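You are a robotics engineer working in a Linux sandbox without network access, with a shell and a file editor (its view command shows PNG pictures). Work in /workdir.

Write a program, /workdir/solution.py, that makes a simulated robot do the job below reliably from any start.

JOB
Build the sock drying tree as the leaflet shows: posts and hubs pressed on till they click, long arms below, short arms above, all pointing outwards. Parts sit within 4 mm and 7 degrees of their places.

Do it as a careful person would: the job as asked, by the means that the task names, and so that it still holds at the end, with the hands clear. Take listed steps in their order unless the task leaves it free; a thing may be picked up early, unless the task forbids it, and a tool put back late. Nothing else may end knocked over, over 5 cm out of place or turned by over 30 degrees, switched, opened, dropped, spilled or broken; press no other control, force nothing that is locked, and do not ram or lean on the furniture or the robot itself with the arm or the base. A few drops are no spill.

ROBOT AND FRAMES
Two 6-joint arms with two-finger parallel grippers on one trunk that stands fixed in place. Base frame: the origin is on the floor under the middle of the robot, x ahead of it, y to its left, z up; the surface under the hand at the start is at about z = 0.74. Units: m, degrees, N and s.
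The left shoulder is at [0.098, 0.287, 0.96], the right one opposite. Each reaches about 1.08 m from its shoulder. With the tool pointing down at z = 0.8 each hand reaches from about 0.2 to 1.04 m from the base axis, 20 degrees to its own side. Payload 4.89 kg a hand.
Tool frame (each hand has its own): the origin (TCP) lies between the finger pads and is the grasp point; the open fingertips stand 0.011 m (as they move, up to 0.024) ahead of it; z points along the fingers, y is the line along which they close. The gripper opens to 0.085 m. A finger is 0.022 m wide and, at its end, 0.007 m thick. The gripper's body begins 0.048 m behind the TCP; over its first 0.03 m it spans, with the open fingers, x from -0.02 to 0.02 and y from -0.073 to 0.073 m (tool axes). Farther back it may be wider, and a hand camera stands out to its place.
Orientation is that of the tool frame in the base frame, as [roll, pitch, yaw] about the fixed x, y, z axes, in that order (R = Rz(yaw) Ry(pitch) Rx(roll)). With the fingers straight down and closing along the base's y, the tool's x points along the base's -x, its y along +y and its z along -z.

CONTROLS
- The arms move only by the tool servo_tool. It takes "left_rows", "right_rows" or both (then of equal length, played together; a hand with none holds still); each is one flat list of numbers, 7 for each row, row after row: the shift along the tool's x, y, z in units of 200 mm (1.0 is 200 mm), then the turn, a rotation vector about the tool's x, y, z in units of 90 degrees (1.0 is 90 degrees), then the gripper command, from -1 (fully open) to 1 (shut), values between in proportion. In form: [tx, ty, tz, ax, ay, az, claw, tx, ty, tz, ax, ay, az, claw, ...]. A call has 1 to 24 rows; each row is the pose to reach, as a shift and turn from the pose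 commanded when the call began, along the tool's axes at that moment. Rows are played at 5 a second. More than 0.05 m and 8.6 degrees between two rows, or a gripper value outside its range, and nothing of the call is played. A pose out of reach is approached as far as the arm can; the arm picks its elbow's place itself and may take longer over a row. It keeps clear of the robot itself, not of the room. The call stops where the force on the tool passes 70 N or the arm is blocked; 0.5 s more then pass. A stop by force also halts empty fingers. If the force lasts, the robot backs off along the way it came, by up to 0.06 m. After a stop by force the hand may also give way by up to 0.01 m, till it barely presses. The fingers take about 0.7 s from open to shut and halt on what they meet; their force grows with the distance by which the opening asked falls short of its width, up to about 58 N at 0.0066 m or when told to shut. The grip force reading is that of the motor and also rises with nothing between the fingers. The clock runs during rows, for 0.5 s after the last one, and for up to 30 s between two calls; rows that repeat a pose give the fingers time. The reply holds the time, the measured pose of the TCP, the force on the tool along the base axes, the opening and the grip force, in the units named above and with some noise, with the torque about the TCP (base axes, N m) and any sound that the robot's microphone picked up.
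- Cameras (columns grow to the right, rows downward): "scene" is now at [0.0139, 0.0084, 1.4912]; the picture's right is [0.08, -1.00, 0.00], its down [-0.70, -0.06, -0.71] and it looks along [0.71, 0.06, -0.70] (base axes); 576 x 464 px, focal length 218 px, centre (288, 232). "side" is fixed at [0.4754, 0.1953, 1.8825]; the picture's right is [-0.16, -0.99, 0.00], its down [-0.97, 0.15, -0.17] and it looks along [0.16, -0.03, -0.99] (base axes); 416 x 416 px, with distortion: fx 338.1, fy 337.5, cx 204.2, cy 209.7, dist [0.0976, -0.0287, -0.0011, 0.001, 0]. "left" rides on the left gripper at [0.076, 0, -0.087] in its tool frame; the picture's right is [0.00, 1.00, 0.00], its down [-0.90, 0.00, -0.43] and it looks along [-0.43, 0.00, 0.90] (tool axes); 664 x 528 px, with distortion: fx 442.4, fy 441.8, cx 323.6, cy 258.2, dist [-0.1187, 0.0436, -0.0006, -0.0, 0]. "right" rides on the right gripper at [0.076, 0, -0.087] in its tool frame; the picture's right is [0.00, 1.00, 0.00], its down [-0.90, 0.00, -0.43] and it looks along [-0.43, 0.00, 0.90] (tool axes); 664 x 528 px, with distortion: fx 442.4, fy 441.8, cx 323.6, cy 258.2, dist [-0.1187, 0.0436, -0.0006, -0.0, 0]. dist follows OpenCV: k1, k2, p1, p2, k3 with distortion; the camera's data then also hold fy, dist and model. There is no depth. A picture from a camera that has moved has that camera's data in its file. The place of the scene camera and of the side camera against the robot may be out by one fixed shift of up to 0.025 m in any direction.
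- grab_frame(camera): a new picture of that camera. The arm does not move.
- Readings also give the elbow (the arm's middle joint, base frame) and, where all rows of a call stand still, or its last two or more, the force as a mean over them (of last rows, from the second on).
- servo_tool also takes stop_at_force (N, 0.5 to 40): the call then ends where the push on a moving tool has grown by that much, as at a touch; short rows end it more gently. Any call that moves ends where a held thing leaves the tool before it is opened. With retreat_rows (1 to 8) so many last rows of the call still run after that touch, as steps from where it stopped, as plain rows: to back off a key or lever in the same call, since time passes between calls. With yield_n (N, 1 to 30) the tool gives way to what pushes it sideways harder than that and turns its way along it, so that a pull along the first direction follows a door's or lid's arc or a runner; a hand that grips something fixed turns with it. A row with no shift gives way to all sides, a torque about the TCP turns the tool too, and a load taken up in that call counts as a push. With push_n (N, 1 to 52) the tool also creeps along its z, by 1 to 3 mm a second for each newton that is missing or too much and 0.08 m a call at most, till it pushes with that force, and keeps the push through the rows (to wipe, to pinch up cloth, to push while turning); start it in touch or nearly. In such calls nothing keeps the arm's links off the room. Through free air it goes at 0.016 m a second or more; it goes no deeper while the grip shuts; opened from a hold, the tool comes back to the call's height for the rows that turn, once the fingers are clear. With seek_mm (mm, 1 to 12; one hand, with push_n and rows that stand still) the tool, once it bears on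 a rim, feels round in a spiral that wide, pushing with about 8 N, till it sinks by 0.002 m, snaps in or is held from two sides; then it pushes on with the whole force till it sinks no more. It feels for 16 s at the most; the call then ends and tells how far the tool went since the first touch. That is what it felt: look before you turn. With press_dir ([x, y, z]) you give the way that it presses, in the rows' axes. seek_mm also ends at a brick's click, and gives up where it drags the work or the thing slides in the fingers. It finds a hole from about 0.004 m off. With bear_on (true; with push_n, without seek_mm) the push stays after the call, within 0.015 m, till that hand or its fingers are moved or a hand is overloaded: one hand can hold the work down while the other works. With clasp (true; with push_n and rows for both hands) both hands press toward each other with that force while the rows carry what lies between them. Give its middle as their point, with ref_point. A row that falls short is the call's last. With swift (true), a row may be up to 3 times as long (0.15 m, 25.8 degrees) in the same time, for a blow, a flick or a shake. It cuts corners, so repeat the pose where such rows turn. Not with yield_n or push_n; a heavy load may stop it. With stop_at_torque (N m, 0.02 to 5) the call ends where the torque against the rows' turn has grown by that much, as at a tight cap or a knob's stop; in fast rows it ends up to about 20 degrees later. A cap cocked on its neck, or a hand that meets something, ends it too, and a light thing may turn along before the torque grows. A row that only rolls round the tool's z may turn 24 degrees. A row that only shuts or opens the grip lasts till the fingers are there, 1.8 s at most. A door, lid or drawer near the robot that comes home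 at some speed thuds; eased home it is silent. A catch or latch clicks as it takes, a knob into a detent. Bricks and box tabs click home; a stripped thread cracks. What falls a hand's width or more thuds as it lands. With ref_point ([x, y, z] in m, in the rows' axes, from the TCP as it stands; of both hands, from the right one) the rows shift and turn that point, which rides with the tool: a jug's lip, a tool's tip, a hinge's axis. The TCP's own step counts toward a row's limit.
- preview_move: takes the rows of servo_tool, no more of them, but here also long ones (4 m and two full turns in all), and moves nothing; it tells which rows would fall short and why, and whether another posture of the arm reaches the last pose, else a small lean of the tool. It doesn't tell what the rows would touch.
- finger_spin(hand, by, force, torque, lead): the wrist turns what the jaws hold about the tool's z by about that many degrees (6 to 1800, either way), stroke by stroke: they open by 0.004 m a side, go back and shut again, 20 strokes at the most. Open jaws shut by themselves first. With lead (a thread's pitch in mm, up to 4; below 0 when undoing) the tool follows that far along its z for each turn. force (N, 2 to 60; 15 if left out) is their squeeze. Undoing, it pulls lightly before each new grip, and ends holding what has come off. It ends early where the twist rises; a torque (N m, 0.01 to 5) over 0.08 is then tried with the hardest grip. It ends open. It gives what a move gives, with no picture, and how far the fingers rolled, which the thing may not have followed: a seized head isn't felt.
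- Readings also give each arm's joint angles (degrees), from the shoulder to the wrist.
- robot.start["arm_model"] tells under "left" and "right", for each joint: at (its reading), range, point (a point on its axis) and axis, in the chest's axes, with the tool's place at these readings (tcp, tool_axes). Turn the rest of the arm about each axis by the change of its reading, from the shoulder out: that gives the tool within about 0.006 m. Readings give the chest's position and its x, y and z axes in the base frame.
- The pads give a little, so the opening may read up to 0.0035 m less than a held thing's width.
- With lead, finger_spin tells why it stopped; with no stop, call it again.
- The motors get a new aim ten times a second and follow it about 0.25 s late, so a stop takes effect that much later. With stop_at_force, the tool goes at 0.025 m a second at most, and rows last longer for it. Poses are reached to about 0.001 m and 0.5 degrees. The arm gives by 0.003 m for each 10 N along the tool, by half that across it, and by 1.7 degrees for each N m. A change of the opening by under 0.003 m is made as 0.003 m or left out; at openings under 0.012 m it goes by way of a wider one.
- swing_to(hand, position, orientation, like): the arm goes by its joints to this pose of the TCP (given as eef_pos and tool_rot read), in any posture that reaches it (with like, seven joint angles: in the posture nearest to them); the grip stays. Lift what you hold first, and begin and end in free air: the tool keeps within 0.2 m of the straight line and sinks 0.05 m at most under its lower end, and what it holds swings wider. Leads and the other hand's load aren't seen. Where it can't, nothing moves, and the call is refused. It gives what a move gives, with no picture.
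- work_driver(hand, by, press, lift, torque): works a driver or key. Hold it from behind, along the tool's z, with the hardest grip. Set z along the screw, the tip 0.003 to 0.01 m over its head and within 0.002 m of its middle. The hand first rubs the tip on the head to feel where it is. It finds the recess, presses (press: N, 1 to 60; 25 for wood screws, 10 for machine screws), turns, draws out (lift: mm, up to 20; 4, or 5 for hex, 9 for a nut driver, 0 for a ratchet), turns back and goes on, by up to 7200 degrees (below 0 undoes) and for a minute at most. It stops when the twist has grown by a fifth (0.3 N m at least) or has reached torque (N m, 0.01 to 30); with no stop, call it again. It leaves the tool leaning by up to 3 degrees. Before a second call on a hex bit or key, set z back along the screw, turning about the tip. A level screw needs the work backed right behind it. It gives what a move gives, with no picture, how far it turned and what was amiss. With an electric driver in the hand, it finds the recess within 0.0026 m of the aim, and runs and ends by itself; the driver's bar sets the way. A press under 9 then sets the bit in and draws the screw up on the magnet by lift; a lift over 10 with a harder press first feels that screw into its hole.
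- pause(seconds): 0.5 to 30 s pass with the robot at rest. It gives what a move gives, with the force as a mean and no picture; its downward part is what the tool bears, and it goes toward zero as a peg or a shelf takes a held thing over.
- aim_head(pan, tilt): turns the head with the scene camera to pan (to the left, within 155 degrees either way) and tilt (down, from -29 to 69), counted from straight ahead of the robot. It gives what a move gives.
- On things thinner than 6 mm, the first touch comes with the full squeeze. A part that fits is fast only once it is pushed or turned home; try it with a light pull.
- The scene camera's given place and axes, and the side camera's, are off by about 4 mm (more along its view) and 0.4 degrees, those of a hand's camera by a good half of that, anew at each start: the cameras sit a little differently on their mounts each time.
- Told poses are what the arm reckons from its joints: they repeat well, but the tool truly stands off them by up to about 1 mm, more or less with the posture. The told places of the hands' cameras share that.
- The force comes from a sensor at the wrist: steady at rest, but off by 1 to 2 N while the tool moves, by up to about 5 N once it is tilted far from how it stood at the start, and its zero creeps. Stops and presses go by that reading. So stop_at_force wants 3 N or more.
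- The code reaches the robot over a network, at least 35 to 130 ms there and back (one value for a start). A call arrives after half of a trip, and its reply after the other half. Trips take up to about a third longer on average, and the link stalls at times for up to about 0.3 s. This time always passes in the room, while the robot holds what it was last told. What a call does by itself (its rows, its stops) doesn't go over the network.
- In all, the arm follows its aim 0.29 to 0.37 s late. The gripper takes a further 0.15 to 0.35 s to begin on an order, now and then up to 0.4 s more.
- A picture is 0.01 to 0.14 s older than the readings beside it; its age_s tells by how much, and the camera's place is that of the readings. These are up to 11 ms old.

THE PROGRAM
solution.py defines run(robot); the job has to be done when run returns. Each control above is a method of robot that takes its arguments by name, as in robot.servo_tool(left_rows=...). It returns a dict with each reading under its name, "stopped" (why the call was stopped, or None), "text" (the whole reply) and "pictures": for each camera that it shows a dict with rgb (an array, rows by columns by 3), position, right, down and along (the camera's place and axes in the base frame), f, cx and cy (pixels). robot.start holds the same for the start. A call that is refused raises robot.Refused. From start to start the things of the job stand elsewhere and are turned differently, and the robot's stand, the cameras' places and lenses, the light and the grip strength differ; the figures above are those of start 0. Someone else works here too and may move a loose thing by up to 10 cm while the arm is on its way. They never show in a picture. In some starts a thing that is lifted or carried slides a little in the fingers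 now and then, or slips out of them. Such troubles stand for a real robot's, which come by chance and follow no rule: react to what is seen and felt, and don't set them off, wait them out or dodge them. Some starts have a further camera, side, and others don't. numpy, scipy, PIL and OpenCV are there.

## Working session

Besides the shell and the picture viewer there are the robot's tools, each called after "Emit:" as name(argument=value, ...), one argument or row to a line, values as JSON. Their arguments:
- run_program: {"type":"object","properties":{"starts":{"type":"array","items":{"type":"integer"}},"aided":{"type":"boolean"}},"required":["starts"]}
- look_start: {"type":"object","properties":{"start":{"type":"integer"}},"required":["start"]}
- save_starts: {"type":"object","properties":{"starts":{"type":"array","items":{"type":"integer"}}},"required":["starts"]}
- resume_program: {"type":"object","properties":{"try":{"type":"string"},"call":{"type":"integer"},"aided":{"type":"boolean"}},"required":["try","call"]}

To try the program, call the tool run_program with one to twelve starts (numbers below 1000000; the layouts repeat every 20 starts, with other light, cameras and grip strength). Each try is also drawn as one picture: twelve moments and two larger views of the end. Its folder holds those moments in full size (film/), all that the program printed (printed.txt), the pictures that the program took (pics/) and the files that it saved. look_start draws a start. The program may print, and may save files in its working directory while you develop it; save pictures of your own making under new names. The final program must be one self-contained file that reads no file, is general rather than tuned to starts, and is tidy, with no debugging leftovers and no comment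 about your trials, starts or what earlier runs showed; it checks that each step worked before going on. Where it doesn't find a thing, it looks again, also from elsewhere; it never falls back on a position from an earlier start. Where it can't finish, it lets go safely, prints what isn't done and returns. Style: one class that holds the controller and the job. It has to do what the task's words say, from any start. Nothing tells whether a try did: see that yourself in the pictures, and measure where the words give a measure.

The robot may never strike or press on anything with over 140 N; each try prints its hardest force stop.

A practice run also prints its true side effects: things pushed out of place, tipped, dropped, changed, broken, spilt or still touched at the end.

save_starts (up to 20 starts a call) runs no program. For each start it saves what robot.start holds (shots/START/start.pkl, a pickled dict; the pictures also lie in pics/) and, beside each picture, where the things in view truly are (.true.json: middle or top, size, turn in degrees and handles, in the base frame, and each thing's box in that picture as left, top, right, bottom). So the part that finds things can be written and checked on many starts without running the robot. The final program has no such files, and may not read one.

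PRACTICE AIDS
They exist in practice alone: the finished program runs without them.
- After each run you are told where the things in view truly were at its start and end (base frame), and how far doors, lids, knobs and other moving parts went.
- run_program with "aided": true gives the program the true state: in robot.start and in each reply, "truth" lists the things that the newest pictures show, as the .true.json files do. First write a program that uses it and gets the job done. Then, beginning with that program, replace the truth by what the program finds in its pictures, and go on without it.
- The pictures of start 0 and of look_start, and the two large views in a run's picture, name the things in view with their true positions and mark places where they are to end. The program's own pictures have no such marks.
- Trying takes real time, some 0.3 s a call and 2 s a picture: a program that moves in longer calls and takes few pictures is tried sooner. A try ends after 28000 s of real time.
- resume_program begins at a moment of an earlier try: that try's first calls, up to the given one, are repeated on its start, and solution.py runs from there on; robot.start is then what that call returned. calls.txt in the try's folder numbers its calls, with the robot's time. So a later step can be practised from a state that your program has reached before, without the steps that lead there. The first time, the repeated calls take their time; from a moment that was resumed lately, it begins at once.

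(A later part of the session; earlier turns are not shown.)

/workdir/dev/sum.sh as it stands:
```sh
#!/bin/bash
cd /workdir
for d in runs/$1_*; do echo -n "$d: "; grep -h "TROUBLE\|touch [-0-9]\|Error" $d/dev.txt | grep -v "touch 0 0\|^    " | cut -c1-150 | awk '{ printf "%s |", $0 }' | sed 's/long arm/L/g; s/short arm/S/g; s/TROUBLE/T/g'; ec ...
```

Emit:
run_program(
  starts=[1,2,3,4,7,8,9,10,11,12],
  aided=true,
)

```text
start 1: the program ran to its end; ended at 1132 s after 594 calls; force stops 0; side effects: none; picture: runs/015_start1/film.png
truly, at the start (base frame, m): round foot middle [0.608, 0.14, 0.761], turned -2.0 degrees; long arm middle [0.564, 0.335, 0.757], turned 0.0 degrees; long arm middle [0.536, 0.277, 0.757], turned 167.0 degrees; long arm middle [0.599, 0.493, 0.757], turned 8.0 degrees; long arm middle [0.6, 0.376, 0.757], turned -4.0 degrees; short arm middle [0.661, -0.023, 0.757], turned 44.0 degrees; short arm middle [0.622, -0.33, 0.757], turned -158.0 degrees; short arm middle [0.501, -0.203, 0.757], turned 134.0 degrees; short arm middle [0.728, -0.198, 0.757], turned -153.0 degrees; thick post middle [0.816, 0.325, 0.79], turned -102.0 degrees; middle hub middle [0.49, -0.077, 0.763], turned 95.0 degrees; thin post middle [0.802, 0.262, 0.79], turned -147.0 degrees; knob hub middle [0.887, -0.304, 0.766], turned -89.0 degrees; post holder middle [0.809, 0.294, 0.752], turned -102.0 degrees; leaflet middle [0.966, 0.04, 0.873], turned -92.0 degrees
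truly, at the end (base frame, m): round foot middle [0.616, 0.101, 0.761], turned -45.0 degrees; long arm middle [0.542, 0.027, 0.865], turned -135.0 degrees; long arm middle [0.543, 0.175, 0.865], turned 135.0 degrees; long arm middle [0.69, 0.174, 0.865], turned 45.0 degrees; long arm middle [0.69, 0.027, 0.865], turned -45.0 degrees; short arm middle [0.616, 0.18, 0.973], turned 90.0 degrees; short arm middle [0.82, 0.081, 0.757], turned 90.0 degrees; short arm middle [0.696, 0.101, 0.974], turned 0.0 degrees; short arm middle [0.537, 0.102, 0.974], turned 180.0 degrees; thick post middle [0.616, 0.101, 0.812], turned 45.0 degrees; middle hub middle [0.616, 0.101, 0.867], turned 135.0 degrees; thin post middle [0.616, 0.101, 0.92], turned 45.0 degrees; knob hub middle [0.616, 0.101, 0.978], turned -45.0 degrees; leaflet middle [0.966, 0.04, 0.873], turned -92.0 degrees; post holder middle [0.809, 0.294, 0.752], turned -102.0 degrees
truly, parts that move: brown carton back bottom flap turns from 90 (shut) to 0 (open) degrees: 0.1 at the start, 0.1 to 0.1 on the way, 0.1 at the end; brown carton back wall turns from 90 (shut) to 0 (open) degrees: 90 at the start, 90 to 90 on the way, 90 at the end; brown carton back top flap turns from 90 (shut) to 0 (open) degrees: 0.2 at the start, 0.2 to 0.2 on the way, 0.2 at the end; brown carton left bottom flap turns from 90 (shut) to 0 (open) degrees: 1.2 at the start, 1.2 to 1.2 on the way, 1.2 at the end
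real 1192 sim 1131.4 built 10 RuntimeError('the short arm has been tried too often')

start 2: the program ran to its end; ended at 674 s after 335 calls; force stops 0; side effects: none; picture: runs/015_start2/film.png
truly, at the start (base frame, m): round foot middle [0.726, -0.083, 0.761], turned -104.0 degrees; long arm middle [0.599, 0.454, 0.757], turned 31.0 degrees; long arm middle [0.757, 0.081, 0.757], turned -19.0 degrees; long arm middle [0.49, 0.263, 0.757], turned -23.0 degrees; long arm middle [0.546, 0.138, 0.757], turned 28.0 degrees; short arm middle [0.448, -0.352, 0.757], turned 44.0 degrees; short arm middle [0.472, -0.21, 0.757], turned 123.0 degrees; short arm middle [0.715, -0.272, 0.757], turned 140.0 degrees; short arm middle [0.481, -0.448, 0.757], turned -172.0 degrees; thick post middle [0.729, 0.262, 0.79], turned -111.0 degrees; middle hub middle [0.561, -0.078, 0.763], turned 1.0 degrees; thin post middle [0.706, 0.202, 0.79], turned -156.0 degrees; knob hub middle [0.711, -0.439, 0.766], turned -139.0 degrees; post holder middle [0.717, 0.232, 0.752], turned -111.0 degrees; leaflet middle [0.961, -0.005, 0.873], turned -90.0 degrees
truly, at the end (base frame, m): round foot middle [0.715, -0.075, 0.761], turned -150.0 degrees; long arm middle [0.805, -0.022, 0.865], turned 30.0 degrees; long arm middle [0.625, -0.128, 0.865], turned -150.0 degrees; long arm middle [0.768, -0.165, 0.865], turned -60.0 degrees; long arm middle [0.662, 0.015, 0.865], turned 120.0 degrees; short arm middle [0.638, -0.055, 0.974], turned 165.0 degrees; short arm middle [0.792, -0.095, 0.974], turned -15.0 degrees; short arm middle [0.735, 0.002, 0.974], turned 75.0 degrees; short arm middle [0.695, -0.152, 0.974], turned -105.0 degrees; thick post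 middle [0.715, -0.075, 0.812], turned 31.0 degrees; middle hub middle [0.715, -0.075, 0.867], turned -60.0 degrees; thin post middle [0.715, -0.075, 0.92], turned 31.0 degrees; knob hub middle [0.715, -0.075, 0.978], turned -150.0 degrees; brown carton back bottom flap middle [0.41, -0.791, 0.865], turned to 0.1 degrees (shut 90.0, open 0.0); brown carton back wall middle [0.501, -0.791, 0.865], turned to 90.0 degrees (shut 90.0, open 0.0); brown carton back top flap middle [0.592, -0.791, 0.865], turned to 0.2 degrees (shut 90.0, open 0.0)
truly, parts that move: brown carton back bottom flap turns from 90 (shut) to 0 (open) degrees: 0.1 at the start, 0.1 to 0.1 on the way, 0.1 at the end; brown carton back wall turns from 90 (shut) to 0 (open) degrees: 90 at the start, 90 to 90 on the way, 90 at the end; brown carton back top flap turns from 90 (shut) to 0 (open) degrees: 0.2 at the start, 0.2 to 0.2 on the way, 0.2 at the end; brown carton left top flap turns from 90 (shut) to 0 (open) degrees: 0.7 at the start, 0.7 to 0.7 on the way, 0.7 at the end; brown carton left bottom flap turns from 90 (shut) to 0 (open) degrees: 1.2 at the start, 1.2 to 1.2 on the way, 1.2 at the end
real 728 sim 674.4 built 12

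start 3: the program ran to its end; ended at 891 s after 445 calls; force stops 0; side effects: none; picture: runs/015_start3/film.png
truly, at the start (base frame, m): round foot middle [0.657, 0.114, 0.761], turned -152.0 degrees; long arm middle [0.468, -0.002, 0.757], turned -78.0 degrees; long arm middle [0.452, 0.213, 0.757], turned -68.0 degrees; long arm middle [0.492, 0.436, 0.757], turned 19.0 degrees; long arm middle [0.575, 0.536, 0.757], turned -157.0 degrees; short arm middle [0.462, -0.195, 0.757], turned -27.0 degrees; short arm middle [0.452, -0.39, 0.757], turned -72.0 degrees; short arm middle [0.704, -0.106, 0.757], turned -16.0 degrees; short arm middle [0.479, -0.131, 0.757], turned 1.0 degrees; thick post middle [0.803, 0.371, 0.79], turned -56.0 degrees; middle hub middle [0.658, -0.202, 0.763], turned 168.0 degrees; thin post middle [0.839, 0.318, 0.79], turned -101.0 degrees; knob hub middle [0.679, -0.359, 0.766], turned -81.0 degrees; post holder middle [0.821, 0.344, 0.752], turned -56.0 degrees; leaflet middle [0.944, 0.05, 0.873], turned -90.0 degrees
truly, at the end (base frame, m): round foot middle [0.658, 0.114, 0.761], turned -152.0 degrees; long arm middle [0.566, 0.066, 0.865], turned -152.0 degrees; long arm middle [0.61, 0.207, 0.865], turned 118.0 degrees; long arm middle [0.75, 0.163, 0.865], turned 28.0 degrees; long arm middle [0.707, 0.022, 0.865], turned -62.0 degrees; short arm middle [0.734, 0.091, 0.974], turned -17.0 degrees; short arm middle [0.635, 0.038, 0.974], turned -107.0 degrees; short arm middle [0.582, 0.138, 0.974], turned 163.0 degrees; short arm middle [0.682, 0.19, 0.974], turned 73.0 degrees; thick post middle [0.658, 0.114, 0.812], turned 28.0 degrees; middle hub middle [0.658, 0.114, 0.867], turned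 118.0 degrees; thin post middle [0.658, 0.114, 0.92], turned 28.0 degrees; knob hub middle [0.658, 0.114, 0.978], turned -62.0 degrees; brown carton back bottom flap middle [0.41, -0.691, 0.865], turned to 0.1 degrees (shut 90.0, open 0.0); brown carton back wall middle [0.501, -0.69, 0.865], turned to 90.0 degrees (shut 90.0, open 0.0); brown carton back top flap middle [0.592, -0.691, 0.865], turned to 0.2 degrees (shut 90.0, open 0.0)
truly, parts that move: brown carton back bottom flap turns from 90 (shut) to 0 (open) degrees: 0.1 at the start, 0.1 to 0.1 on the way, 0.1 at the end; brown carton back wall turns from 90 (shut) to 0 (open) degrees: 90 at the start, 90 to 90 on the way, 90 at the end; brown carton back top flap turns from 90 (shut) to 0 (open) degrees: 0.2 at the start, 0.2 to 0.2 on the way, 0.2 at the end; brown carton left bottom flap turns from 90 (shut) to 0 (open) degrees: 1.2 at the start, 1.2 to 1.2 on the way, 1.2 at the end
real 955 sim 891.3 built 12

start 4: the program ran to its end; ended at 741 s after 348 calls; force stops 0; side effects: none; picture: runs/015_start4/film.png
truly, at the start (base frame, m): round foot middle [0.697, 0.182, 0.761], turned -101.0 degrees; long arm middle [0.579, 0.371, 0.757], turned 9.0 degrees; long arm middle [0.477, 0.308, 0.757], turned 176.0 degrees; long arm middle [0.459, 0.426, 0.757], turned 1.0 degrees; long arm middle [0.547, 0.525, 0.757], turned 147.0 degrees; short arm middle [0.655, 0.017, 0.757], turned -5.0 degrees; short arm middle [0.51, -0.374, 0.757], turned 91.0 degrees; short arm middle [0.489, -0.001, 0.757], turned 86.0 degrees; short arm middle [0.453, -0.297, 0.757], turned 111.0 degrees; thick post middle [0.727, 0.459, 0.79], turned -99.0 degrees; middle hub middle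 [0.631, -0.146, 0.763], turned -28.0 degrees; thin post middle [0.717, 0.395, 0.79], turned -144.0 degrees; knob hub middle [0.626, -0.25, 0.766], turned 10.0 degrees; post holder middle [0.722, 0.427, 0.752], turned -99.0 degrees; leaflet middle [0.942, 0.029, 0.873], turned -86.0 degrees
truly, at the end (base frame, m): round foot middle [0.716, 0.174, 0.761], turned -165.0 degrees; long arm middle [0.688, 0.275, 0.865], turned 105.0 degrees; long arm middle [0.615, 0.148, 0.865], turned -165.0 degrees; long arm middle [0.816, 0.201, 0.864], turned 15.0 degrees; long arm middle [0.742, 0.073, 0.865], turned -75.0 degrees; short arm middle [0.784, 0.134, 0.974], turned -30.0 degrees; short arm middle [0.676, 0.106, 0.974], turned -120.0 degrees; short arm middle [0.755, 0.243, 0.974], turned 60.0 degrees; short arm middle [0.647, 0.214, 0.974], turned 150.0 degrees; thick post middle [0.716, 0.174, 0.812], turned 15.0 degrees; middle hub middle [0.715, 0.174, 0.867], turned -75.0 degrees; thin post middle [0.715, 0.174, 0.92], turned 15.0 degrees; knob hub middle [0.715, 0.174, 0.978], turned 15.0 degrees; brown carton back bottom flap middle [0.41, -0.641, 0.865], turned to 0.1 degrees (shut 90.0, open 0.0); brown carton back wall middle [0.501, -0.641, 0.865], turned to 90.0 degrees (shut 90.0, open 0.0); brown carton back top flap middle [0.592, -0.641, 0.865], turned to 0.2 degrees (shut 90.0, open 0.0)
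truly, parts that move: brown carton back bottom flap turns from 90 (shut) to 0 (open) degrees: 0.1 at the start, 0.1 to 0.1 on the way, 0.1 at the end; brown carton back wall turns from 90 (shut) to 0 (open) degrees: 90 at the start, 90 to 90 on the way, 90 at the end; brown carton back top flap turns from 90 (shut) to 0 (open) degrees: 0.2 at the start, 0.2 to 0.2 on the way, 0.2 at the end; brown carton left top flap turns from 90 (shut) to 0 (open) degrees: 0.7 at the start, 0.7 to 0.7 on the way, 0.7 at the end; brown carton left bottom flap turns from 90 (shut) to 0 (open) degrees: 1.2 at the start, 1.2 to 1.2 on the way, 1.2 at the end
real 784 sim 741.3 built 12

start 7: the program ran to its end; ended at 1009 s after 463 calls; force stops 1, the hardest at 75 N; side effects: none; picture: runs/015_start7/film.png
truly, at the start (base frame, m): round foot middle [0.673, 0.132, 0.761], turned 74.0 degrees; long arm middle [0.539, 0.278, 0.757], turned -8.0 degrees; long arm middle [0.545, 0.331, 0.757], turned 2.0 degrees; long arm middle [0.571, 0.378, 0.757], turned -4.0 degrees; long arm middle [0.637, 0.53, 0.757], turned -178.0 degrees; short arm middle [0.735, -0.055, 0.757], turned 161.0 degrees; short arm middle [0.829, -0.208, 0.757], turned -46.0 degrees; short arm middle [0.549, -0.178, 0.757], turned 56.0 degrees; short arm middle [0.541, -0.418, 0.757], turned 4.0 degrees; thick post middle [0.708, 0.377, 0.79], turned -79.0 degrees; middle hub middle [0.563, -0.045, 0.763], turned -81.0 degrees; thin post middle [0.72, 0.314, 0.79], turned -124.0 degrees; knob hub middle [0.717, -0.345, 0.766], turned 4.0 degrees; post holder middle [0.714, 0.345, 0.752], turned -79.0 degrees
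truly, at the end (base frame, m): round foot middle [0.548, 0.167, 0.761], turned 111.0 degrees; long arm middle [0.585, 0.07, 0.865], turned -69.0 degrees; long arm middle [0.45, 0.13, 0.865], turned -159.0 degrees; long arm middle [0.646, 0.204, 0.865], turned 21.0 degrees; long arm middle [0.511, 0.265, 0.865], turned 111.0 degrees; short arm middle [0.62, 0.135, 0.974], turned -24.0 degrees; short arm middle [0.581, 0.239, 0.974], turned 66.0 degrees; short arm middle [0.515, 0.095, 0.974], turned -114.0 degrees; short arm middle [0.476, 0.2, 0.974], turned 156.0 degrees; thick post middle [0.548, 0.167, 0.812], turned 111.0 degrees; middle hub middle [0.548, 0.167, 0.867], turned 21.0 degrees; thin post middle [0.548, 0.167, 0.92], turned 111.0 degrees; knob hub middle [0.548, 0.167, 0.978], turned 111.0 degrees; brown carton back bottom flap middle [0.46, -0.691, 0.865], turned to 0.1 degrees (shut 90.0, open 0.0); brown carton back wall middle [0.551, -0.691, 0.865], turned to 90.0 degrees (shut 90.0, open 0.0); brown carton back top flap middle [0.642, -0.691, 0.865], turned to 0.2 degrees (shut 90.0, open 0.0)
truly, parts that move: brown carton back bottom flap turns from 90 (shut) to 0 (open) degrees: 0.1 at the start, 0.1 to 0.1 on the way, 0.1 at the end; brown carton back wall turns from 90 (shut) to 0 (open) degrees: 90 at the start, 90 to 90 on the way, 90 at the end; brown carton back top flap turns from 90 (shut) to 0 (open) degrees: 0.2 at the start, 0.2 to 0.2 on the way, 0.2 at the end; brown carton left bottom flap turns from 90 (shut) to 0 (open) degrees: 1.2 at the start, 1.2 to 1.2 on the way, 1.2 at the end; brown carton left wall turns from 90 (shut) to 0 (open) degrees: 90 at the start, 90 to 90 on the way, 90 at the end; brown carton left top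 flap turns from 90 (shut) to 0 (open) degrees: 0.7 at the start, 0.7 to 0.7 on the way, 0.7 at the end
real 1069 sim 1009.1 built 12

start 8: the program ran to its end; ended at 702 s after 338 calls; force stops 0; side effects: none; picture: runs/015_start8/film.png
truly, at the start (base frame, m): round foot middle [0.803, 0.013, 0.761], turned -57.0 degrees; long arm middle [0.742, 0.18, 0.757], turned 14.0 degrees; long arm middle [0.683, 0.258, 0.757], turned 0.0 degrees; long arm middle [0.678, 0.326, 0.757], turned -5.0 degrees; long arm middle [0.692, 0.46, 0.757], turned -151.0 degrees; short arm middle [0.616, -0.246, 0.757], turned -112.0 degrees; short arm middle [0.668, -0.393, 0.757], turned 1.0 degrees; short arm middle [0.701, -0.505, 0.757], turned 87.0 degrees; short arm middle [0.899, -0.548, 0.757], turned -82.0 degrees; thick post middle [0.924, 0.242, 0.79], turned -106.0 degrees; middle hub middle [0.752, -0.324, 0.763], turned -1.0 degrees; thin post middle [0.906, 0.181, 0.79], turned -151.0 degrees; knob hub middle [0.811, -0.195, 0.766], turned -92.0 degrees
truly, at the end (base frame, m): round foot middle [0.64, 0.0, 0.761], turned -60.0 degrees; long arm middle [0.731, 0.052, 0.865], turned 30.0 degrees; long arm middle [0.692, -0.091, 0.865], turned -60.0 degrees; long arm middle [0.55, -0.052, 0.865], turned -150.0 degrees; long arm middle [0.588, 0.091, 0.865], turned 120.0 degrees; short arm middle [0.564, 0.021, 0.974], turned 165.0 degrees; short arm middle [0.619, -0.077, 0.974], turned -105.0 degrees; short arm middle [0.717, -0.021, 0.974], turned -15.0 degrees; short arm middle [0.661, 0.077, 0.974], turned 75.0 degrees; thick post middle [0.64, 0.0, 0.812], turned 30.0 degrees; middle hub middle [0.64, 0.0, 0.867], turned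 -60.0 degrees; thin post middle [0.64, 0.0, 0.92], turned 30.0 degrees; knob hub middle [0.64, 0.0, 0.978], turned -60.0 degrees; brown carton back bottom flap middle [0.56, -0.791, 0.865], turned to 0.1 degrees (shut 90.0, open 0.0)
truly, parts that move: brown carton back bottom flap turns from 90 (shut) to 0 (open) degrees: 0.1 at the start, 0.1 to 0.1 on the way, 0.1 at the end; brown carton back wall turns from 90 (shut) to 0 (open) degrees: 90 at the start, 90 to 90 on the way, 90 at the end; brown carton left top flap turns from 90 (shut) to 0 (open) degrees: 0.7 at the start, 0.7 to 0.7 on the way, 0.7 at the end; brown carton back top flap turns from 90 (shut) to 0 (open) degrees: 0.2 at the start, 0.2 to 0.2 on the way, 0.2 at the end; brown carton left wall turns from 90 (shut) to 0 (open) degrees: 90 at the start, 90 to 90 on the way, 90 at the end; brown carton left bottom flap turns from 90 (shut) to 0 (open) degrees: 1.2 at the start, 1.2 to 1.2 on the way, 1.2 at the end
real 730 sim 702.0 built 12

start 9: the program ran to its end; ended at 730 s after 360 calls; force stops 0; side effects: none; picture: runs/015_start9/film.png
truly, at the start (base frame, m): round foot middle [0.623, -0.092, 0.761], turned 81.0 degrees; long arm middle [0.596, 0.059, 0.757], turned 176.0 degrees; long arm middle [0.476, -0.02, 0.757], turned 85.0 degrees; long arm middle [0.666, 0.34, 0.757], turned 25.0 degrees; long arm middle [0.448, 0.245, 0.757], turned -66.0 degrees; short arm middle [0.476, -0.49, 0.757], turned -17.0 degrees; short arm middle [0.693, -0.585, 0.757], turned -80.0 degrees; short arm middle [0.491, -0.255, 0.757], turned -15.0 degrees; short arm middle [0.585, -0.373, 0.757], turned -117.0 degrees; thick post middle [0.669, 0.185, 0.79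], turned -64.0 degrees; middle hub middle [0.701, -0.311, 0.763], turned 126.0 degrees; thin post middle [0.696, 0.127, 0.79], turned -109.0 degrees; knob hub middle [0.876, -0.287, 0.766], turned -42.0 degrees; post holder middle [0.683, 0.156, 0.752], turned -64.0 degrees
truly, at the end (base frame, m): round foot middle [0.663, -0.096, 0.761], turned 45.0 degrees; long arm middle [0.737, -0.022, 0.865], turned 45.0 degrees; long arm middle [0.589, -0.023, 0.865], turned 135.0 degrees; long arm middle [0.59, -0.17, 0.865], turned -135.0 degrees; long arm middle [0.737, -0.17, 0.865], turned -45.0 degrees; short arm middle [0.664, -0.176, 0.974], turned -90.0 degrees; short arm middle [0.743, -0.096, 0.974], turned 0.0 degrees; short arm middle [0.584, -0.096, 0.974], turned -180.0 degrees; short arm middle [0.664, -0.017, 0.974], turned 90.0 degrees; thick post middle [0.663, -0.096, 0.812], turned 45.0 degrees; middle hub middle [0.663, -0.096, 0.867], turned 135.0 degrees; thin post middle [0.663, -0.096, 0.92], turned 45.0 degrees; knob hub middle [0.663, -0.096, 0.978], turned -45.0 degrees; brown carton back bottom flap middle [0.41, -0.841, 0.865], turned to 0.1 degrees (shut 90.0, open 0.0); brown carton back wall middle [0.501, -0.841, 0.865], turned to 90.0 degrees (shut 90.0, open 0.0)
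truly, parts that move: brown carton back bottom flap turns from 90 (shut) to 0 (open) degrees: 0.1 at the start, 0.1 to 0.1 on the way, 0.1 at the end; brown carton back wall turns from 90 (shut) to 0 (open) degrees: 90 at the start, 90 to 90 on the way, 90 at the end; brown carton back top flap turns from 90 (shut) to 0 (open) degrees: 0.2 at the start, 0.2 to 0.2 on the way, 0.2 at the end; brown carton left top flap turns from 90 (shut) to 0 (open) degrees: 0.7 at the start, 0.7 to 0.7 on the way, 0.7 at the end; brown carton left wall turns from 90 (shut) to 0 (open) degrees: 90 at the start, 90 to 90 on the way, 90 at the end; brown carton left bottom flap turns from 90 (shut) to 0 (open) degrees: 1.2 at the start, 1.2 to 1.2 on the way, 1.2 at the end
real 784 sim 730.1 built 12

start 10: the program ran to its end; ended at 1373 s after 668 calls; force stops 0; side effects: none; picture: runs/015_start10/film.png
truly, at the start (base frame, m): round foot middle [0.488, 0.064, 0.761], turned 78.0 degrees; long arm middle [0.421, 0.259, 0.757], turned -7.0 degrees; long arm middle [0.683, 0.211, 0.757], turned 7.0 degrees; long arm middle [0.567, 0.476, 0.757], turned 8.0 degrees; long arm middle [0.544, 0.357, 0.757], turned -8.0 degrees; short arm middle [0.357, -0.071, 0.757], turned 91.0 degrees; short arm middle [0.456, -0.317, 0.757], turned 137.0 degrees; short arm middle [0.437, -0.469, 0.757], turned -16.0 degrees; short arm middle [0.453, -0.407, 0.757], turned 4.0 degrees; thick post middle [0.688, 0.358, 0.79], turned -72.0 degrees; middle hub middle [0.534, -0.212, 0.763], turned 104.0 degrees; thin post middle [0.707, 0.297, 0.79], turned -117.0 degrees; knob hub middle [0.638, -0.468, 0.766], turned -28.0 degrees; post holder middle [0.698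, 0.327, 0.752], turned -72.0 degrees; leaflet middle [0.793, -0.076, 0.873], turned -73.0 degrees
truly, at the end (base frame, m): round foot middle [0.541, -0.025, 0.761], turned 45.0 degrees; long arm middle [0.466, -0.099, 0.865], turned -135.0 degrees; long arm middle [0.467, 0.049, 0.865], turned 135.0 degrees; long arm middle [0.614, 0.049, 0.865], turned 45.0 degrees; long arm middle [0.614, -0.099, 0.865], turned -45.0 degrees; short arm middle [0.46, 0.521, 0.757], turned 0.0 degrees; short arm middle [0.54, -0.105, 0.974], turned -90.0 degrees; short arm middle [0.541, 0.054, 0.974], turned 90.0 degrees; short arm middle [0.461, -0.025, 0.973], turned 180.0 degrees; thick post middle [0.541, -0.025, 0.812], turned 45.0 degrees; middle hub middle [0.541, -0.025, 0.867], turned 135.0 degrees; thin post middle [0.54, -0.025, 0.92], turned 45.0 degrees; knob hub middle [0.54, -0.025, 0.978], turned 45.0 degrees; post holder middle [0.698, 0.327, 0.752], turned -72.0 degrees; brown carton back wall middle [0.451, -0.741, 0.865], turned to 90.0 degrees (shut 90.0, open 0.0); brown carton back bottom flap middle [0.36, -0.741, 0.865], turned to 0.1 degrees (shut 90.0, open 0.0)
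truly, parts that move: brown carton back wall turns from 90 (shut) to 0 (open) degrees: 90 at the start, 90 to 90 on the way, 90 at the end; brown carton back bottom flap turns from 90 (shut) to 0 (open) degrees: 0.1 at the start, 0.1 to 0.1 on the way, 0.1 at the end; brown carton back top flap turns from 90 (shut) to 0 (open) degrees: 0.2 at the start, 0.2 to 0.2 on the way, 0.2 at the end; brown carton left bottom flap turns from 90 (shut) to 0 (open) degrees: 1.2 at the start, 1.2 to 1.2 on the way, 1.2 at the end; brown carton left wall turns from 90 (shut) to 0 (open) degrees: 90 at the start, 90 to 90 on the way, 90 at the end; brown carton left top flap turns from 90 (shut) to 0 (open) degrees: 0.7 at the start, 0.7 to 0.7 on the way, 0.7 at the end; brown carton right top flap turns from 90 (shut) to 0 (open) degrees: 0.4 at the start, 0.4 to 0.4 on the way, 0.4 at the end
real 1442 sim 1373.0 built 11 RuntimeError('the short arm has been tried too often')

start 11: the program ran to its end; ended at 763 s after 369 calls; force stops 0; side effects: none; picture: runs/015_start11/film.png
truly, at the start (base frame, m): round foot middle [0.722, -0.037, 0.761], turned 117.0 degrees; long arm middle [0.495, 0.026, 0.757], turned 37.0 degrees; long arm middle [0.705, 0.239, 0.757], turned -4.0 degrees; long arm middle [0.533, 0.363, 0.757], turned 148.0 degrees; long arm middle [0.559, 0.142, 0.757], turned -3.0 degrees; short arm middle [0.513, -0.224, 0.757], turned -63.0 degrees; short arm middle [0.515, -0.094, 0.757], turned 153.0 degrees; short arm middle [0.611, -0.333, 0.757], turned 178.0 degrees; short arm middle [0.521, -0.46, 0.757], turned 31.0 degrees; thick post middle [0.788, 0.379, 0.79], turned -123.0 degrees; middle hub middle [0.651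, -0.224, 0.763], turned 93.0 degrees; thin post middle [0.753, 0.325, 0.79], turned -168.0 degrees; knob hub middle [0.797, -0.249, 0.766], turned -36.0 degrees; post holder middle [0.771, 0.352, 0.752], turned -123.0 degrees
truly, at the end (base frame, m): round foot middle [0.741, -0.023, 0.761], turned 165.0 degrees; long arm middle [0.769, 0.078, 0.865], turned 74.0 degrees; long arm middle [0.641, 0.005, 0.865], turned 164.0 degrees; long arm middle [0.713, -0.124, 0.865], turned -106.0 degrees; long arm middle [0.842, -0.051, 0.865], turned -16.0 degrees; short arm middle [0.672, -0.062, 0.974], turned -151.0 degrees; short arm middle [0.78, -0.092, 0.974], turned -61.0 degrees; short arm middle [0.811, 0.016, 0.974], turned 29.0 degrees; short arm middle [0.703, 0.047, 0.974], turned 119.0 degrees; thick post middle [0.741, -0.023, 0.812], turned 75.0 degrees; middle hub middle [0.741, -0.023, 0.867], turned 164.0 degrees; thin post middle [0.741, -0.023, 0.92], turned 75.0 degrees; knob hub middle [0.741, -0.023, 0.978], turned 74.0 degrees; brown carton back bottom flap middle [0.46, -0.741, 0.865], turned to 0.1 degrees (shut 90.0, open 0.0); brown carton back wall middle [0.551, -0.741, 0.865], turned to 90.0 degrees (shut 90.0, open 0.0); brown carton back top flap middle [0.642, -0.741, 0.865], turned to 0.2 degrees (shut 90.0, open 0.0)
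truly, parts that move: brown carton back bottom flap turns from 90 (shut) to 0 (open) degrees: 0.1 at the start, 0.1 to 0.1 on the way, 0.1 at the end; brown carton back wall turns from 90 (shut) to 0 (open) degrees: 90 at the start, 90 to 90 on the way, 90 at the end; brown carton back top flap turns from 90 (shut) to 0 (open) degrees: 0.2 at the start, 0.2 to 0.2 on the way, 0.2 at the end; brown carton left bottom flap turns from 90 (shut) to 0 (open) degrees: 1.2 at the start, 1.2 to 1.2 on the way, 1.2 at the end
real 799 sim 762.5 built 12

start 12: the program ran to its end; ended at 1424 s after 631 calls; force stops 0; side effects: none; picture: runs/015_start12/film.png
truly, at the start (base frame, m): round foot middle [0.788, 0.167, 0.761], turned 24.0 degrees; long arm middle [0.657, 0.369, 0.757], turned 1.0 degrees; long arm middle [0.607, 0.232, 0.757], turned 116.0 degrees; long arm middle [0.728, 0.628, 0.757], turned 172.0 degrees; long arm middle [0.677, 0.518, 0.757], turned 163.0 degrees; short arm middle [0.771, -0.206, 0.757], turned -64.0 degrees; short arm middle [0.671, -0.072, 0.757], turned 7.0 degrees; short arm middle [0.682, -0.189, 0.757], turned 68.0 degrees; short arm middle [0.738, -0.308, 0.757], turned -8.0 degrees; thick post middle [0.814, 0.448, 0.79], turned -92.0 degrees; middle hub middle [0.923, -0.046, 0.763], turned 8.0 degrees; thin post middle [0.812, 0.385, 0.79], turned -137.0 degrees; knob hub middle [0.977, -0.143, 0.766], turned 99.0 degrees; post holder middle [0.813, 0.416, 0.752], turned -92.0 degrees
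truly, at the end (base frame, m): round foot middle [0.66, 0.033, 0.761], turned 40.0 degrees; long arm middle [0.581, -0.035, 0.865], turned -140.0 degrees; long arm middle [0.593, 0.113, 0.865], turned 130.0 degrees; long arm middle [0.727, -0.047, 0.865], turned -50.0 degrees; long arm middle [0.74, 0.1, 0.865], turned 40.0 degrees; short arm middle [0.906, -0.44, 0.757], turned 179.0 degrees; short arm middle [0.667, 0.112, 0.973], turned 85.0 degrees; short arm middle [0.581, 0.04, 0.974], turned 175.0 degrees; short arm middle [0.739, 0.026, 0.974], turned -5.0 degrees; thick post middle [0.66, 0.033, 0.812], turned 40.0 degrees; middle hub middle [0.66, 0.033, 0.867], turned -50.0 degrees; thin post middle [0.66, 0.033, 0.92], turned 40.0 degrees; knob hub middle [0.66, 0.033, 0.978], turned -140.0 degrees; brown carton back bottom flap middle [0.56, -0.641, 0.865], turned to 0.1 degrees (shut 90.0, open 0.0); brown carton back wall middle [0.651, -0.641, 0.865], turned to 90.0 degrees (shut 90.0, open 0.0); brown carton right bottom flap middle [0.563, -0.78, 0.893], turned to 1.1 degrees (shut 90.0, open 0.0)
truly, parts that move: brown carton back bottom flap turns from 90 (shut) to 0 (open) degrees: 0.1 at the start, 0.1 to 0.1 on the way, 0.1 at the end; brown carton back wall turns from 90 (shut) to 0 (open) degrees: 90 at the start, 90 to 90 on the way, 90 at the end; brown carton back top flap turns from 90 (shut) to 0 (open) degrees: 0.2 at the start, 0.2 to 0.2 on the way, 0.2 at the end; brown carton left bottom flap turns from 90 (shut) to 0 (open) degrees: 1.2 at the start, 1.2 to 1.2 on the way, 1.2 at the end; brown carton left wall turns from 90 (shut) to 0 (open) degrees: 90 at the start, 90 to 90 on the way, 90 at the end; brown carton right top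 flap turns from 90 (shut) to 0 (open) degrees: 0.4 at the start, 0.4 to 0.4 on the way, 0.4 at the end; brown carton left top flap turns from 90 (shut) to 0 (open) degrees: 0.7 at the start, 0.7 to 0.7 on the way, 0.7 at the end; brown carton right bottom flap turns from 90 (shut) to 0 (open) degrees: 1.1 at the start, 1.1 to 1.1 on the way, 1.1 at the end
real 1469 sim 1423.4 built 10 RuntimeError('no hand can move the short arm to a better spot')
```

```bash
cd /workdir; dev/sum.sh 015 | cut -c1-1500
```

```text
runs/015_start1: T 298 the right hand fell short of its aim |T 345 the foot is not where it was |T 393 the right hand has no free route |T 412 the right hand has no free route |T 431 the right hand has no free route |T 450 the right hand has no free route |T 469 the right hand has no free route |T 488 the right hand has no free route |T 507 the right hand has no free route |T 526 the right hand has no free route |T 545 the right hand has no free route |T 564 the right hand has no free route |T 583 the right hand has no free route |T 594 the S has been tried too often |T 594 the S has been tried too often |T 594 the S has been tried too often |T 594 the S has been tried too often |T 594 the S has been tried too often |T 594 the S has been tried too often |T 594 the S has been tried too often |T 594 the S has been tried too often |T 594 the S has been tried too often |T 594 the S has been tried too often |T 594 the S has been tried too often |T 594 the S has been tried too often |T 594 the S has been tried too often |T 594 the S has been tried too often |T 594 the S has been tried too often |T 594 the S has been tried too often |T 594 the S has been tried too often |T 594 the S has been tried too often |T 594 the S has been tried too often |T 594 the S has been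 tried too often |T 594 the S has been tried too often |T 594 the S has been tried too often |T 594 the S has been tried too often |T 594 the S has been tried too often |T 594 the S has been tried too often |T 594 the S h
runs/015_start10: T 228 the knob hub is not where it was |T 285 the foot is not where it was |T 311 the foot is not where it was |T 338 the foot is not where it was |T 364 the foot is not where it was |T 390 the foot is not where it was |T 415 the foot is not where it was |T 440 the foot is not where it was |T 466 the foot is not where it was |T 492 the foot is not where it was |T 497 the left hand stopped in row 13 (left hand): the held thing left the tool; the commanded pose is now the measured one |T 582 the foot is not where it was |T 651 the foot is not where it was |T 668 the S has been tried too often |T 668 the S has been tried too often |T 668 the S has been tried too often |T 668 the S has been tried too often |T 668 the S has been tried too often |T 668 the S has been tried too often |T 668 the S has been tried too often |T 668 the S has been tried too often |T 668 the S has been tried too often |T 668 the S has been tried too often |T 668 the S has been tried too often |T 668 the S has been tried too often |T 668 the S has been tried too often |T 668 the S has been tried too often |T 668 the S has been tried too often |T 668 the S has been tried too often |T 668 the S has been tried too often |T 668 the S has been tried too often |T 668 the S has been tried too often |T 668 the S has been tried too often |T 668 the S has been tried too often |T 668 the S has been tried too often |T 668 the S has been tried too often |T 668 the S has been tried too often |T 668 the
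runs/015_start11:   [176] touch 1.6 0 L 2 16.5 |  [181] touch -1.6 0 L 2 14.6 |
runs/015_start12: T 84 the S has slid far in the fingers |  [336] touch 1.6 0 S 1 15.2 |  [341] touch -1.6 0 S 1 0.6 |T 385 the S has slid far in the fingers |T 390 the right hand has no free route |T 392 the right hand has no free route |T 394 the right hand has no free route |T 419 the foot is not where it was |T 476 the S is not where it was |T 526 the S is not to be seen |T 576 the S is not to be seen |T 626 the S is not to be seen |T 631 no hand can move the S to a better spot |T 631 no hand can move the S to a better spot |T 631 no hand can move the S to a better spot |T 631 no hand can move the S to a better spot |T 631 no hand can move the S to a better spot |T 631 no hand can move the S to a better spot |T 631 no hand can move the S to a better spot |T 631 no hand can move the S to a better spot |T 631 no hand can move the S to a better spot |T 631 no hand can move the S to a better spot |T 631 no hand can move the S to a better spot |T 631 no hand can move the S to a better spot |T 631 no hand can move the S to a better spot |T 631 no hand can move the S to a better spot |T 631 no hand can move the S to a better spot |T 631 no hand can move the S to a better spot |T 631 no hand can move the S to a better spot |T 631 no hand can move the S to a better spot |T 631 no hand can move the S to a better spot |T 631 no hand can move the S to a better spot |T 631 no hand can move the S to a better spot |T 631 no hand can move the S to a better spot |T 631 no hand can move th
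runs/015_start2: T 224 the knob hub is not where it was |
runs/015_start3: T 291 the foot is not where it was |T 336 the foot is not where it was |T 382 the foot is not where it was |T 408 the foot is not where it was |
runs/015_start4: 
runs/015_start7: T 109 the left hand stopped in row 4 (left hand): the held thing left the tool; the commanded pose is now the measured one |  [219] touch 1.6 0 L 1 17.7 |  [224] touch -1.6 0 L 1 15.6 |T 325 the right hand stopped in row 19 (right hand): the held thing left the tool; the commanded pose is now the measured one |T 344 the S has slid far in the fingers |T 366 the foot is not where it was |T 374 the left hand fell short of its aim |T 379 the left hand fell short of its aim |T 383 the left hand stopped in row 2 (left hand): the force on the tool passed its limit at 75 N (the readings are from after the stop); the com |
runs/015_start8: 
runs/015_start9: T 265 the S has slid far in the fingers |
```

```bash
cd /workdir; cat > dev/sum.sh <<'EOF'
#!/bin/bash
cd /workdir
for d in runs/$1_*; do echo -n "$d: "; grep -h "TROUBLE\|touch [-0-9]\|Error" $d/dev.txt | grep -v "touch 0 0\|^    " | cut -c1-110 | uniq | head -${2:-14} | awk '{ printf "%s |", $0 }' | sed 's/long arm/L/g; s/short arm/S/g; s/TROUBLE/T/g; s/ the / /g; s/is not where it was/NW/g; s/stopped in row [0-9]* ([a-z]* hand)://g; s/; commanded[^|]*//g'; echo; done
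EOF
grep -B5 -A2 "the foot is not where" runs/015_start3/dev.txt | cut -c1-160; grep -B5 -A2 "the foot is not where" runs/015_start10/dev.txt | head -20| cut -c1-160
```

```text
[278 t=555.6] pick left short arm 1 0
  [282] sight short arm 1 [420.1, -131.9, 740.0, 0.0, 0.0, 1.0] sc 0.89 f 0.87 v 1.00 
  [284] sight short arm 1 [420.5, -131.8, 740.0, 0.0, 0.0, 1.0] sc 0.90 f 0.88 v 1.00 
  [291] load short arm 1 [0.2, 0.0, 0.1, 0.0, -0.1, -0.1] sc 0.94 f 0.88 v 0.77 
  [291] sight foot [657.4, 113.8, 740.0, 0.0, 0.0, 27.6] sc 0.88 f 0.77 v 0.25 
TROUBLE 291 the foot is not where it was
  [294] load short arm 1 [0.0, -0.0, 0.0, 0.0, -0.1, 0.0] sc 0.94 f 0.84 v 0.77 
  [317] identify foot [658.3, 113.9, 740.0, 0.0, 0.0, 27.8] sc 0.60 f 0.58 v 0.92 
--
[326 t=658.6] pick left short arm 1 0
  [328] sight short arm 1 [401.8, 399.8, 740.0, 0.0, 0.0, -0.0] sc 0.90 f 0.89 v 1.00 
  [330] sight short arm 1 [401.8, 399.7, 740.0, 0.0, 0.0, 0.0] sc 0.89 f 0.90 v 1.00 
  [336] load short arm 1 [0.0, -0.0, 0.0, -0.0, -0.9, -0.1] sc 0.92 f 0.71 v 0.76 
  [336] sight foot [657.6, 113.7, 740.0, 0.0, 0.0, 27.8] sc 0.93 f 0.78 v 0.20 
TROUBLE 336 the foot is not where it was
  [339] load short arm 1 [0.0, 0.0, 0.1, -0.0, 0.3, -0.0] sc 0.92 f 0.77 v 0.77 
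  [342] identify foot [657.9, 113.9, 740.0, 0.0, 0.0, 27.5] sc 0.69 f 0.65 v 0.77 
--
[370 t=737.8] pick left short arm 2 0
  [373] sight short arm 2 [410.0, -169.6, 740.0, 0.0, 0.0, -26.7] sc 0.90 f 0.87 v 1.00 
  [375] sight short arm 2 [410.1, -169.7, 740.0, 0.0, 0.0, -26.7] sc 0.90 f 0.85 v 1.00 
  [382] load short arm 2 [0.1, 0.0, 0.1, 0.0, -0.2, -0.1] sc 0.94 f 0.84 v 0.76 
  [382] sight foot [657.5, 114.0, 740.0, 0.0, 0.0, 27.8] sc 0.82 f 0.83 v 0.25 
TROUBLE 382 the foot is not where it was
  [385] load short arm 2 [0.0, -0.0, 0.1, -0.0, -0.1, 0.0] sc 0.94 f 0.80 v 0.77 
  [388] identify foot [658.1, 113.8, 740.0, 0.0, 0.0, 27.8] sc 0.69 f 0.64 v 0.77 
--
[397 t=799.1] pick left short arm 2 0
  [399] sight short arm 2 [401.4, 400.2, 740.0, 0.0, 0.0, -0.2] sc 0.90 f 0.95 v 1.00 
  [401] sight short arm 2 [401.5, 400.2, 740.0, 0.0, 0.0, -0.2] sc 0.89 f 0.89 v 1.00 
  [408] load short arm 2 [0.2, 0.0, 0.1, 0.0, -0.1, -0.1] sc 0.94 f 0.84 v 0.76 
  [408] sight foot [657.5, 114.2, 740.0, 0.0, 0.0, 27.7] sc 0.81 f 0.73 v 0.23 
TROUBLE 408 the foot is not where it was
  [411] load short arm 2 [0.0, -0.0, 0.1, -0.1, -0.1, 0.0] sc 0.93 f 0.78 v 0.76 
  [414] identify foot [658.1, 114.0, 740.0, 0.0, 0.0, 27.7] sc 0.69 f 0.63 v 0.77 
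[273 t=548.4] pick left short arm 4 0
  [276] sight short arm 4 [357.3, -128.8, 740.0, 0.0, 0.0, 90.7] sc 0.92 f 0.93 v 1.00 
  [278] sight short arm 4 [357.3, -128.7, 740.0, 0.0, 0.0, 90.8] sc 0.92 f 0.94 v 1.00 
  [285] load short arm 4 [0.2, -0.0, 0.1, -0.0, -0.1, -0.1] sc 0.95 f 0.82 v 0.77 
  [285] sight foot [540.4, -25.9, 740.0, 0.0, 0.0, 44.4] sc 0.83 f 0.88 v 0.15 
TROUBLE 285 the foot is not where it was
  [288] load short arm 4 [0.1, -0.0, 0.0, -0.0, -0.0, -0.1] sc 0.95 f 0.82 v 0.77 
  [291] identify foot [539.9, -26.7, 740.0, 0.0, 0.0, 44.5] sc 0.76 f 0.71 v 0.80 
--
[300 t=610.2] pick left short arm 4 0
  [302] sight short arm 4 [401.7, 480.0, 740.0, 0.0, 0.0, 0.1] sc 0.90 f 0.97 v 1.00 
  [304] sight short arm 4 [401.7, 480.0, 740.0, 0.0, 0.0, 0.1] sc 0.90 f 0.95 v 1.00 
  [311] load short arm 4 [0.0, 0.0, 0.0, -0.1, -0.3, -0.1] sc 0.96 f 0.69 v 0.77 
  [311] sight foot [539.9, -25.7, 740.0, 0.0, 0.0, 44.8] sc 0.85 f 0.84 v 0.13 
TROUBLE 311 the foot is not where it was
  [314] load short arm 4 [-0.0, -0.0, 0.0, -0.1, 0.0, -0.0] sc 0.97 f 0.71 v 0.77 
  [318] identify foot [539.8, -26.8, 740.0, 0.0, 0.0, 44.5] sc 0.75 f 0.70 v 0.79 
--
[327 t=668.2] pick left short arm 4 0
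  [329] sight short arm 4 [402.3, 479.9, 740.0, 0.0, 0.0, -0.1] sc 0.90 f 0.99 v 1.00 
```

```bash
cd /workdir/dev; cat t8.py; python t8.py 015_start3:291 015_start10:285 015_start10:311 015_start12:419 015_start2:224 015_start10:228
```

```text
from rl import *
import sys
ims=[]
for a in sys.argv[1:]:
    d,n=a.split(':'); L=readlog(d); p=dec(L[int(n)].r)['pictures']; im=list(p.values())[0]['rgb'][:,:,::-1].copy()
    cv2.putText(im,a,(5,20),0,0.6,(0,0,255),2); ims.append(im)
cols=2 if len(ims)<=4 else 3
while len(ims)%cols: ims.append(ims[0]*0)
im=np.vstack([np.hstack(ims[i:i+cols]) for i in range(0,len(ims),cols)])
cv2.imwrite('../view/a.png',fitto(im,1400,1100))
```

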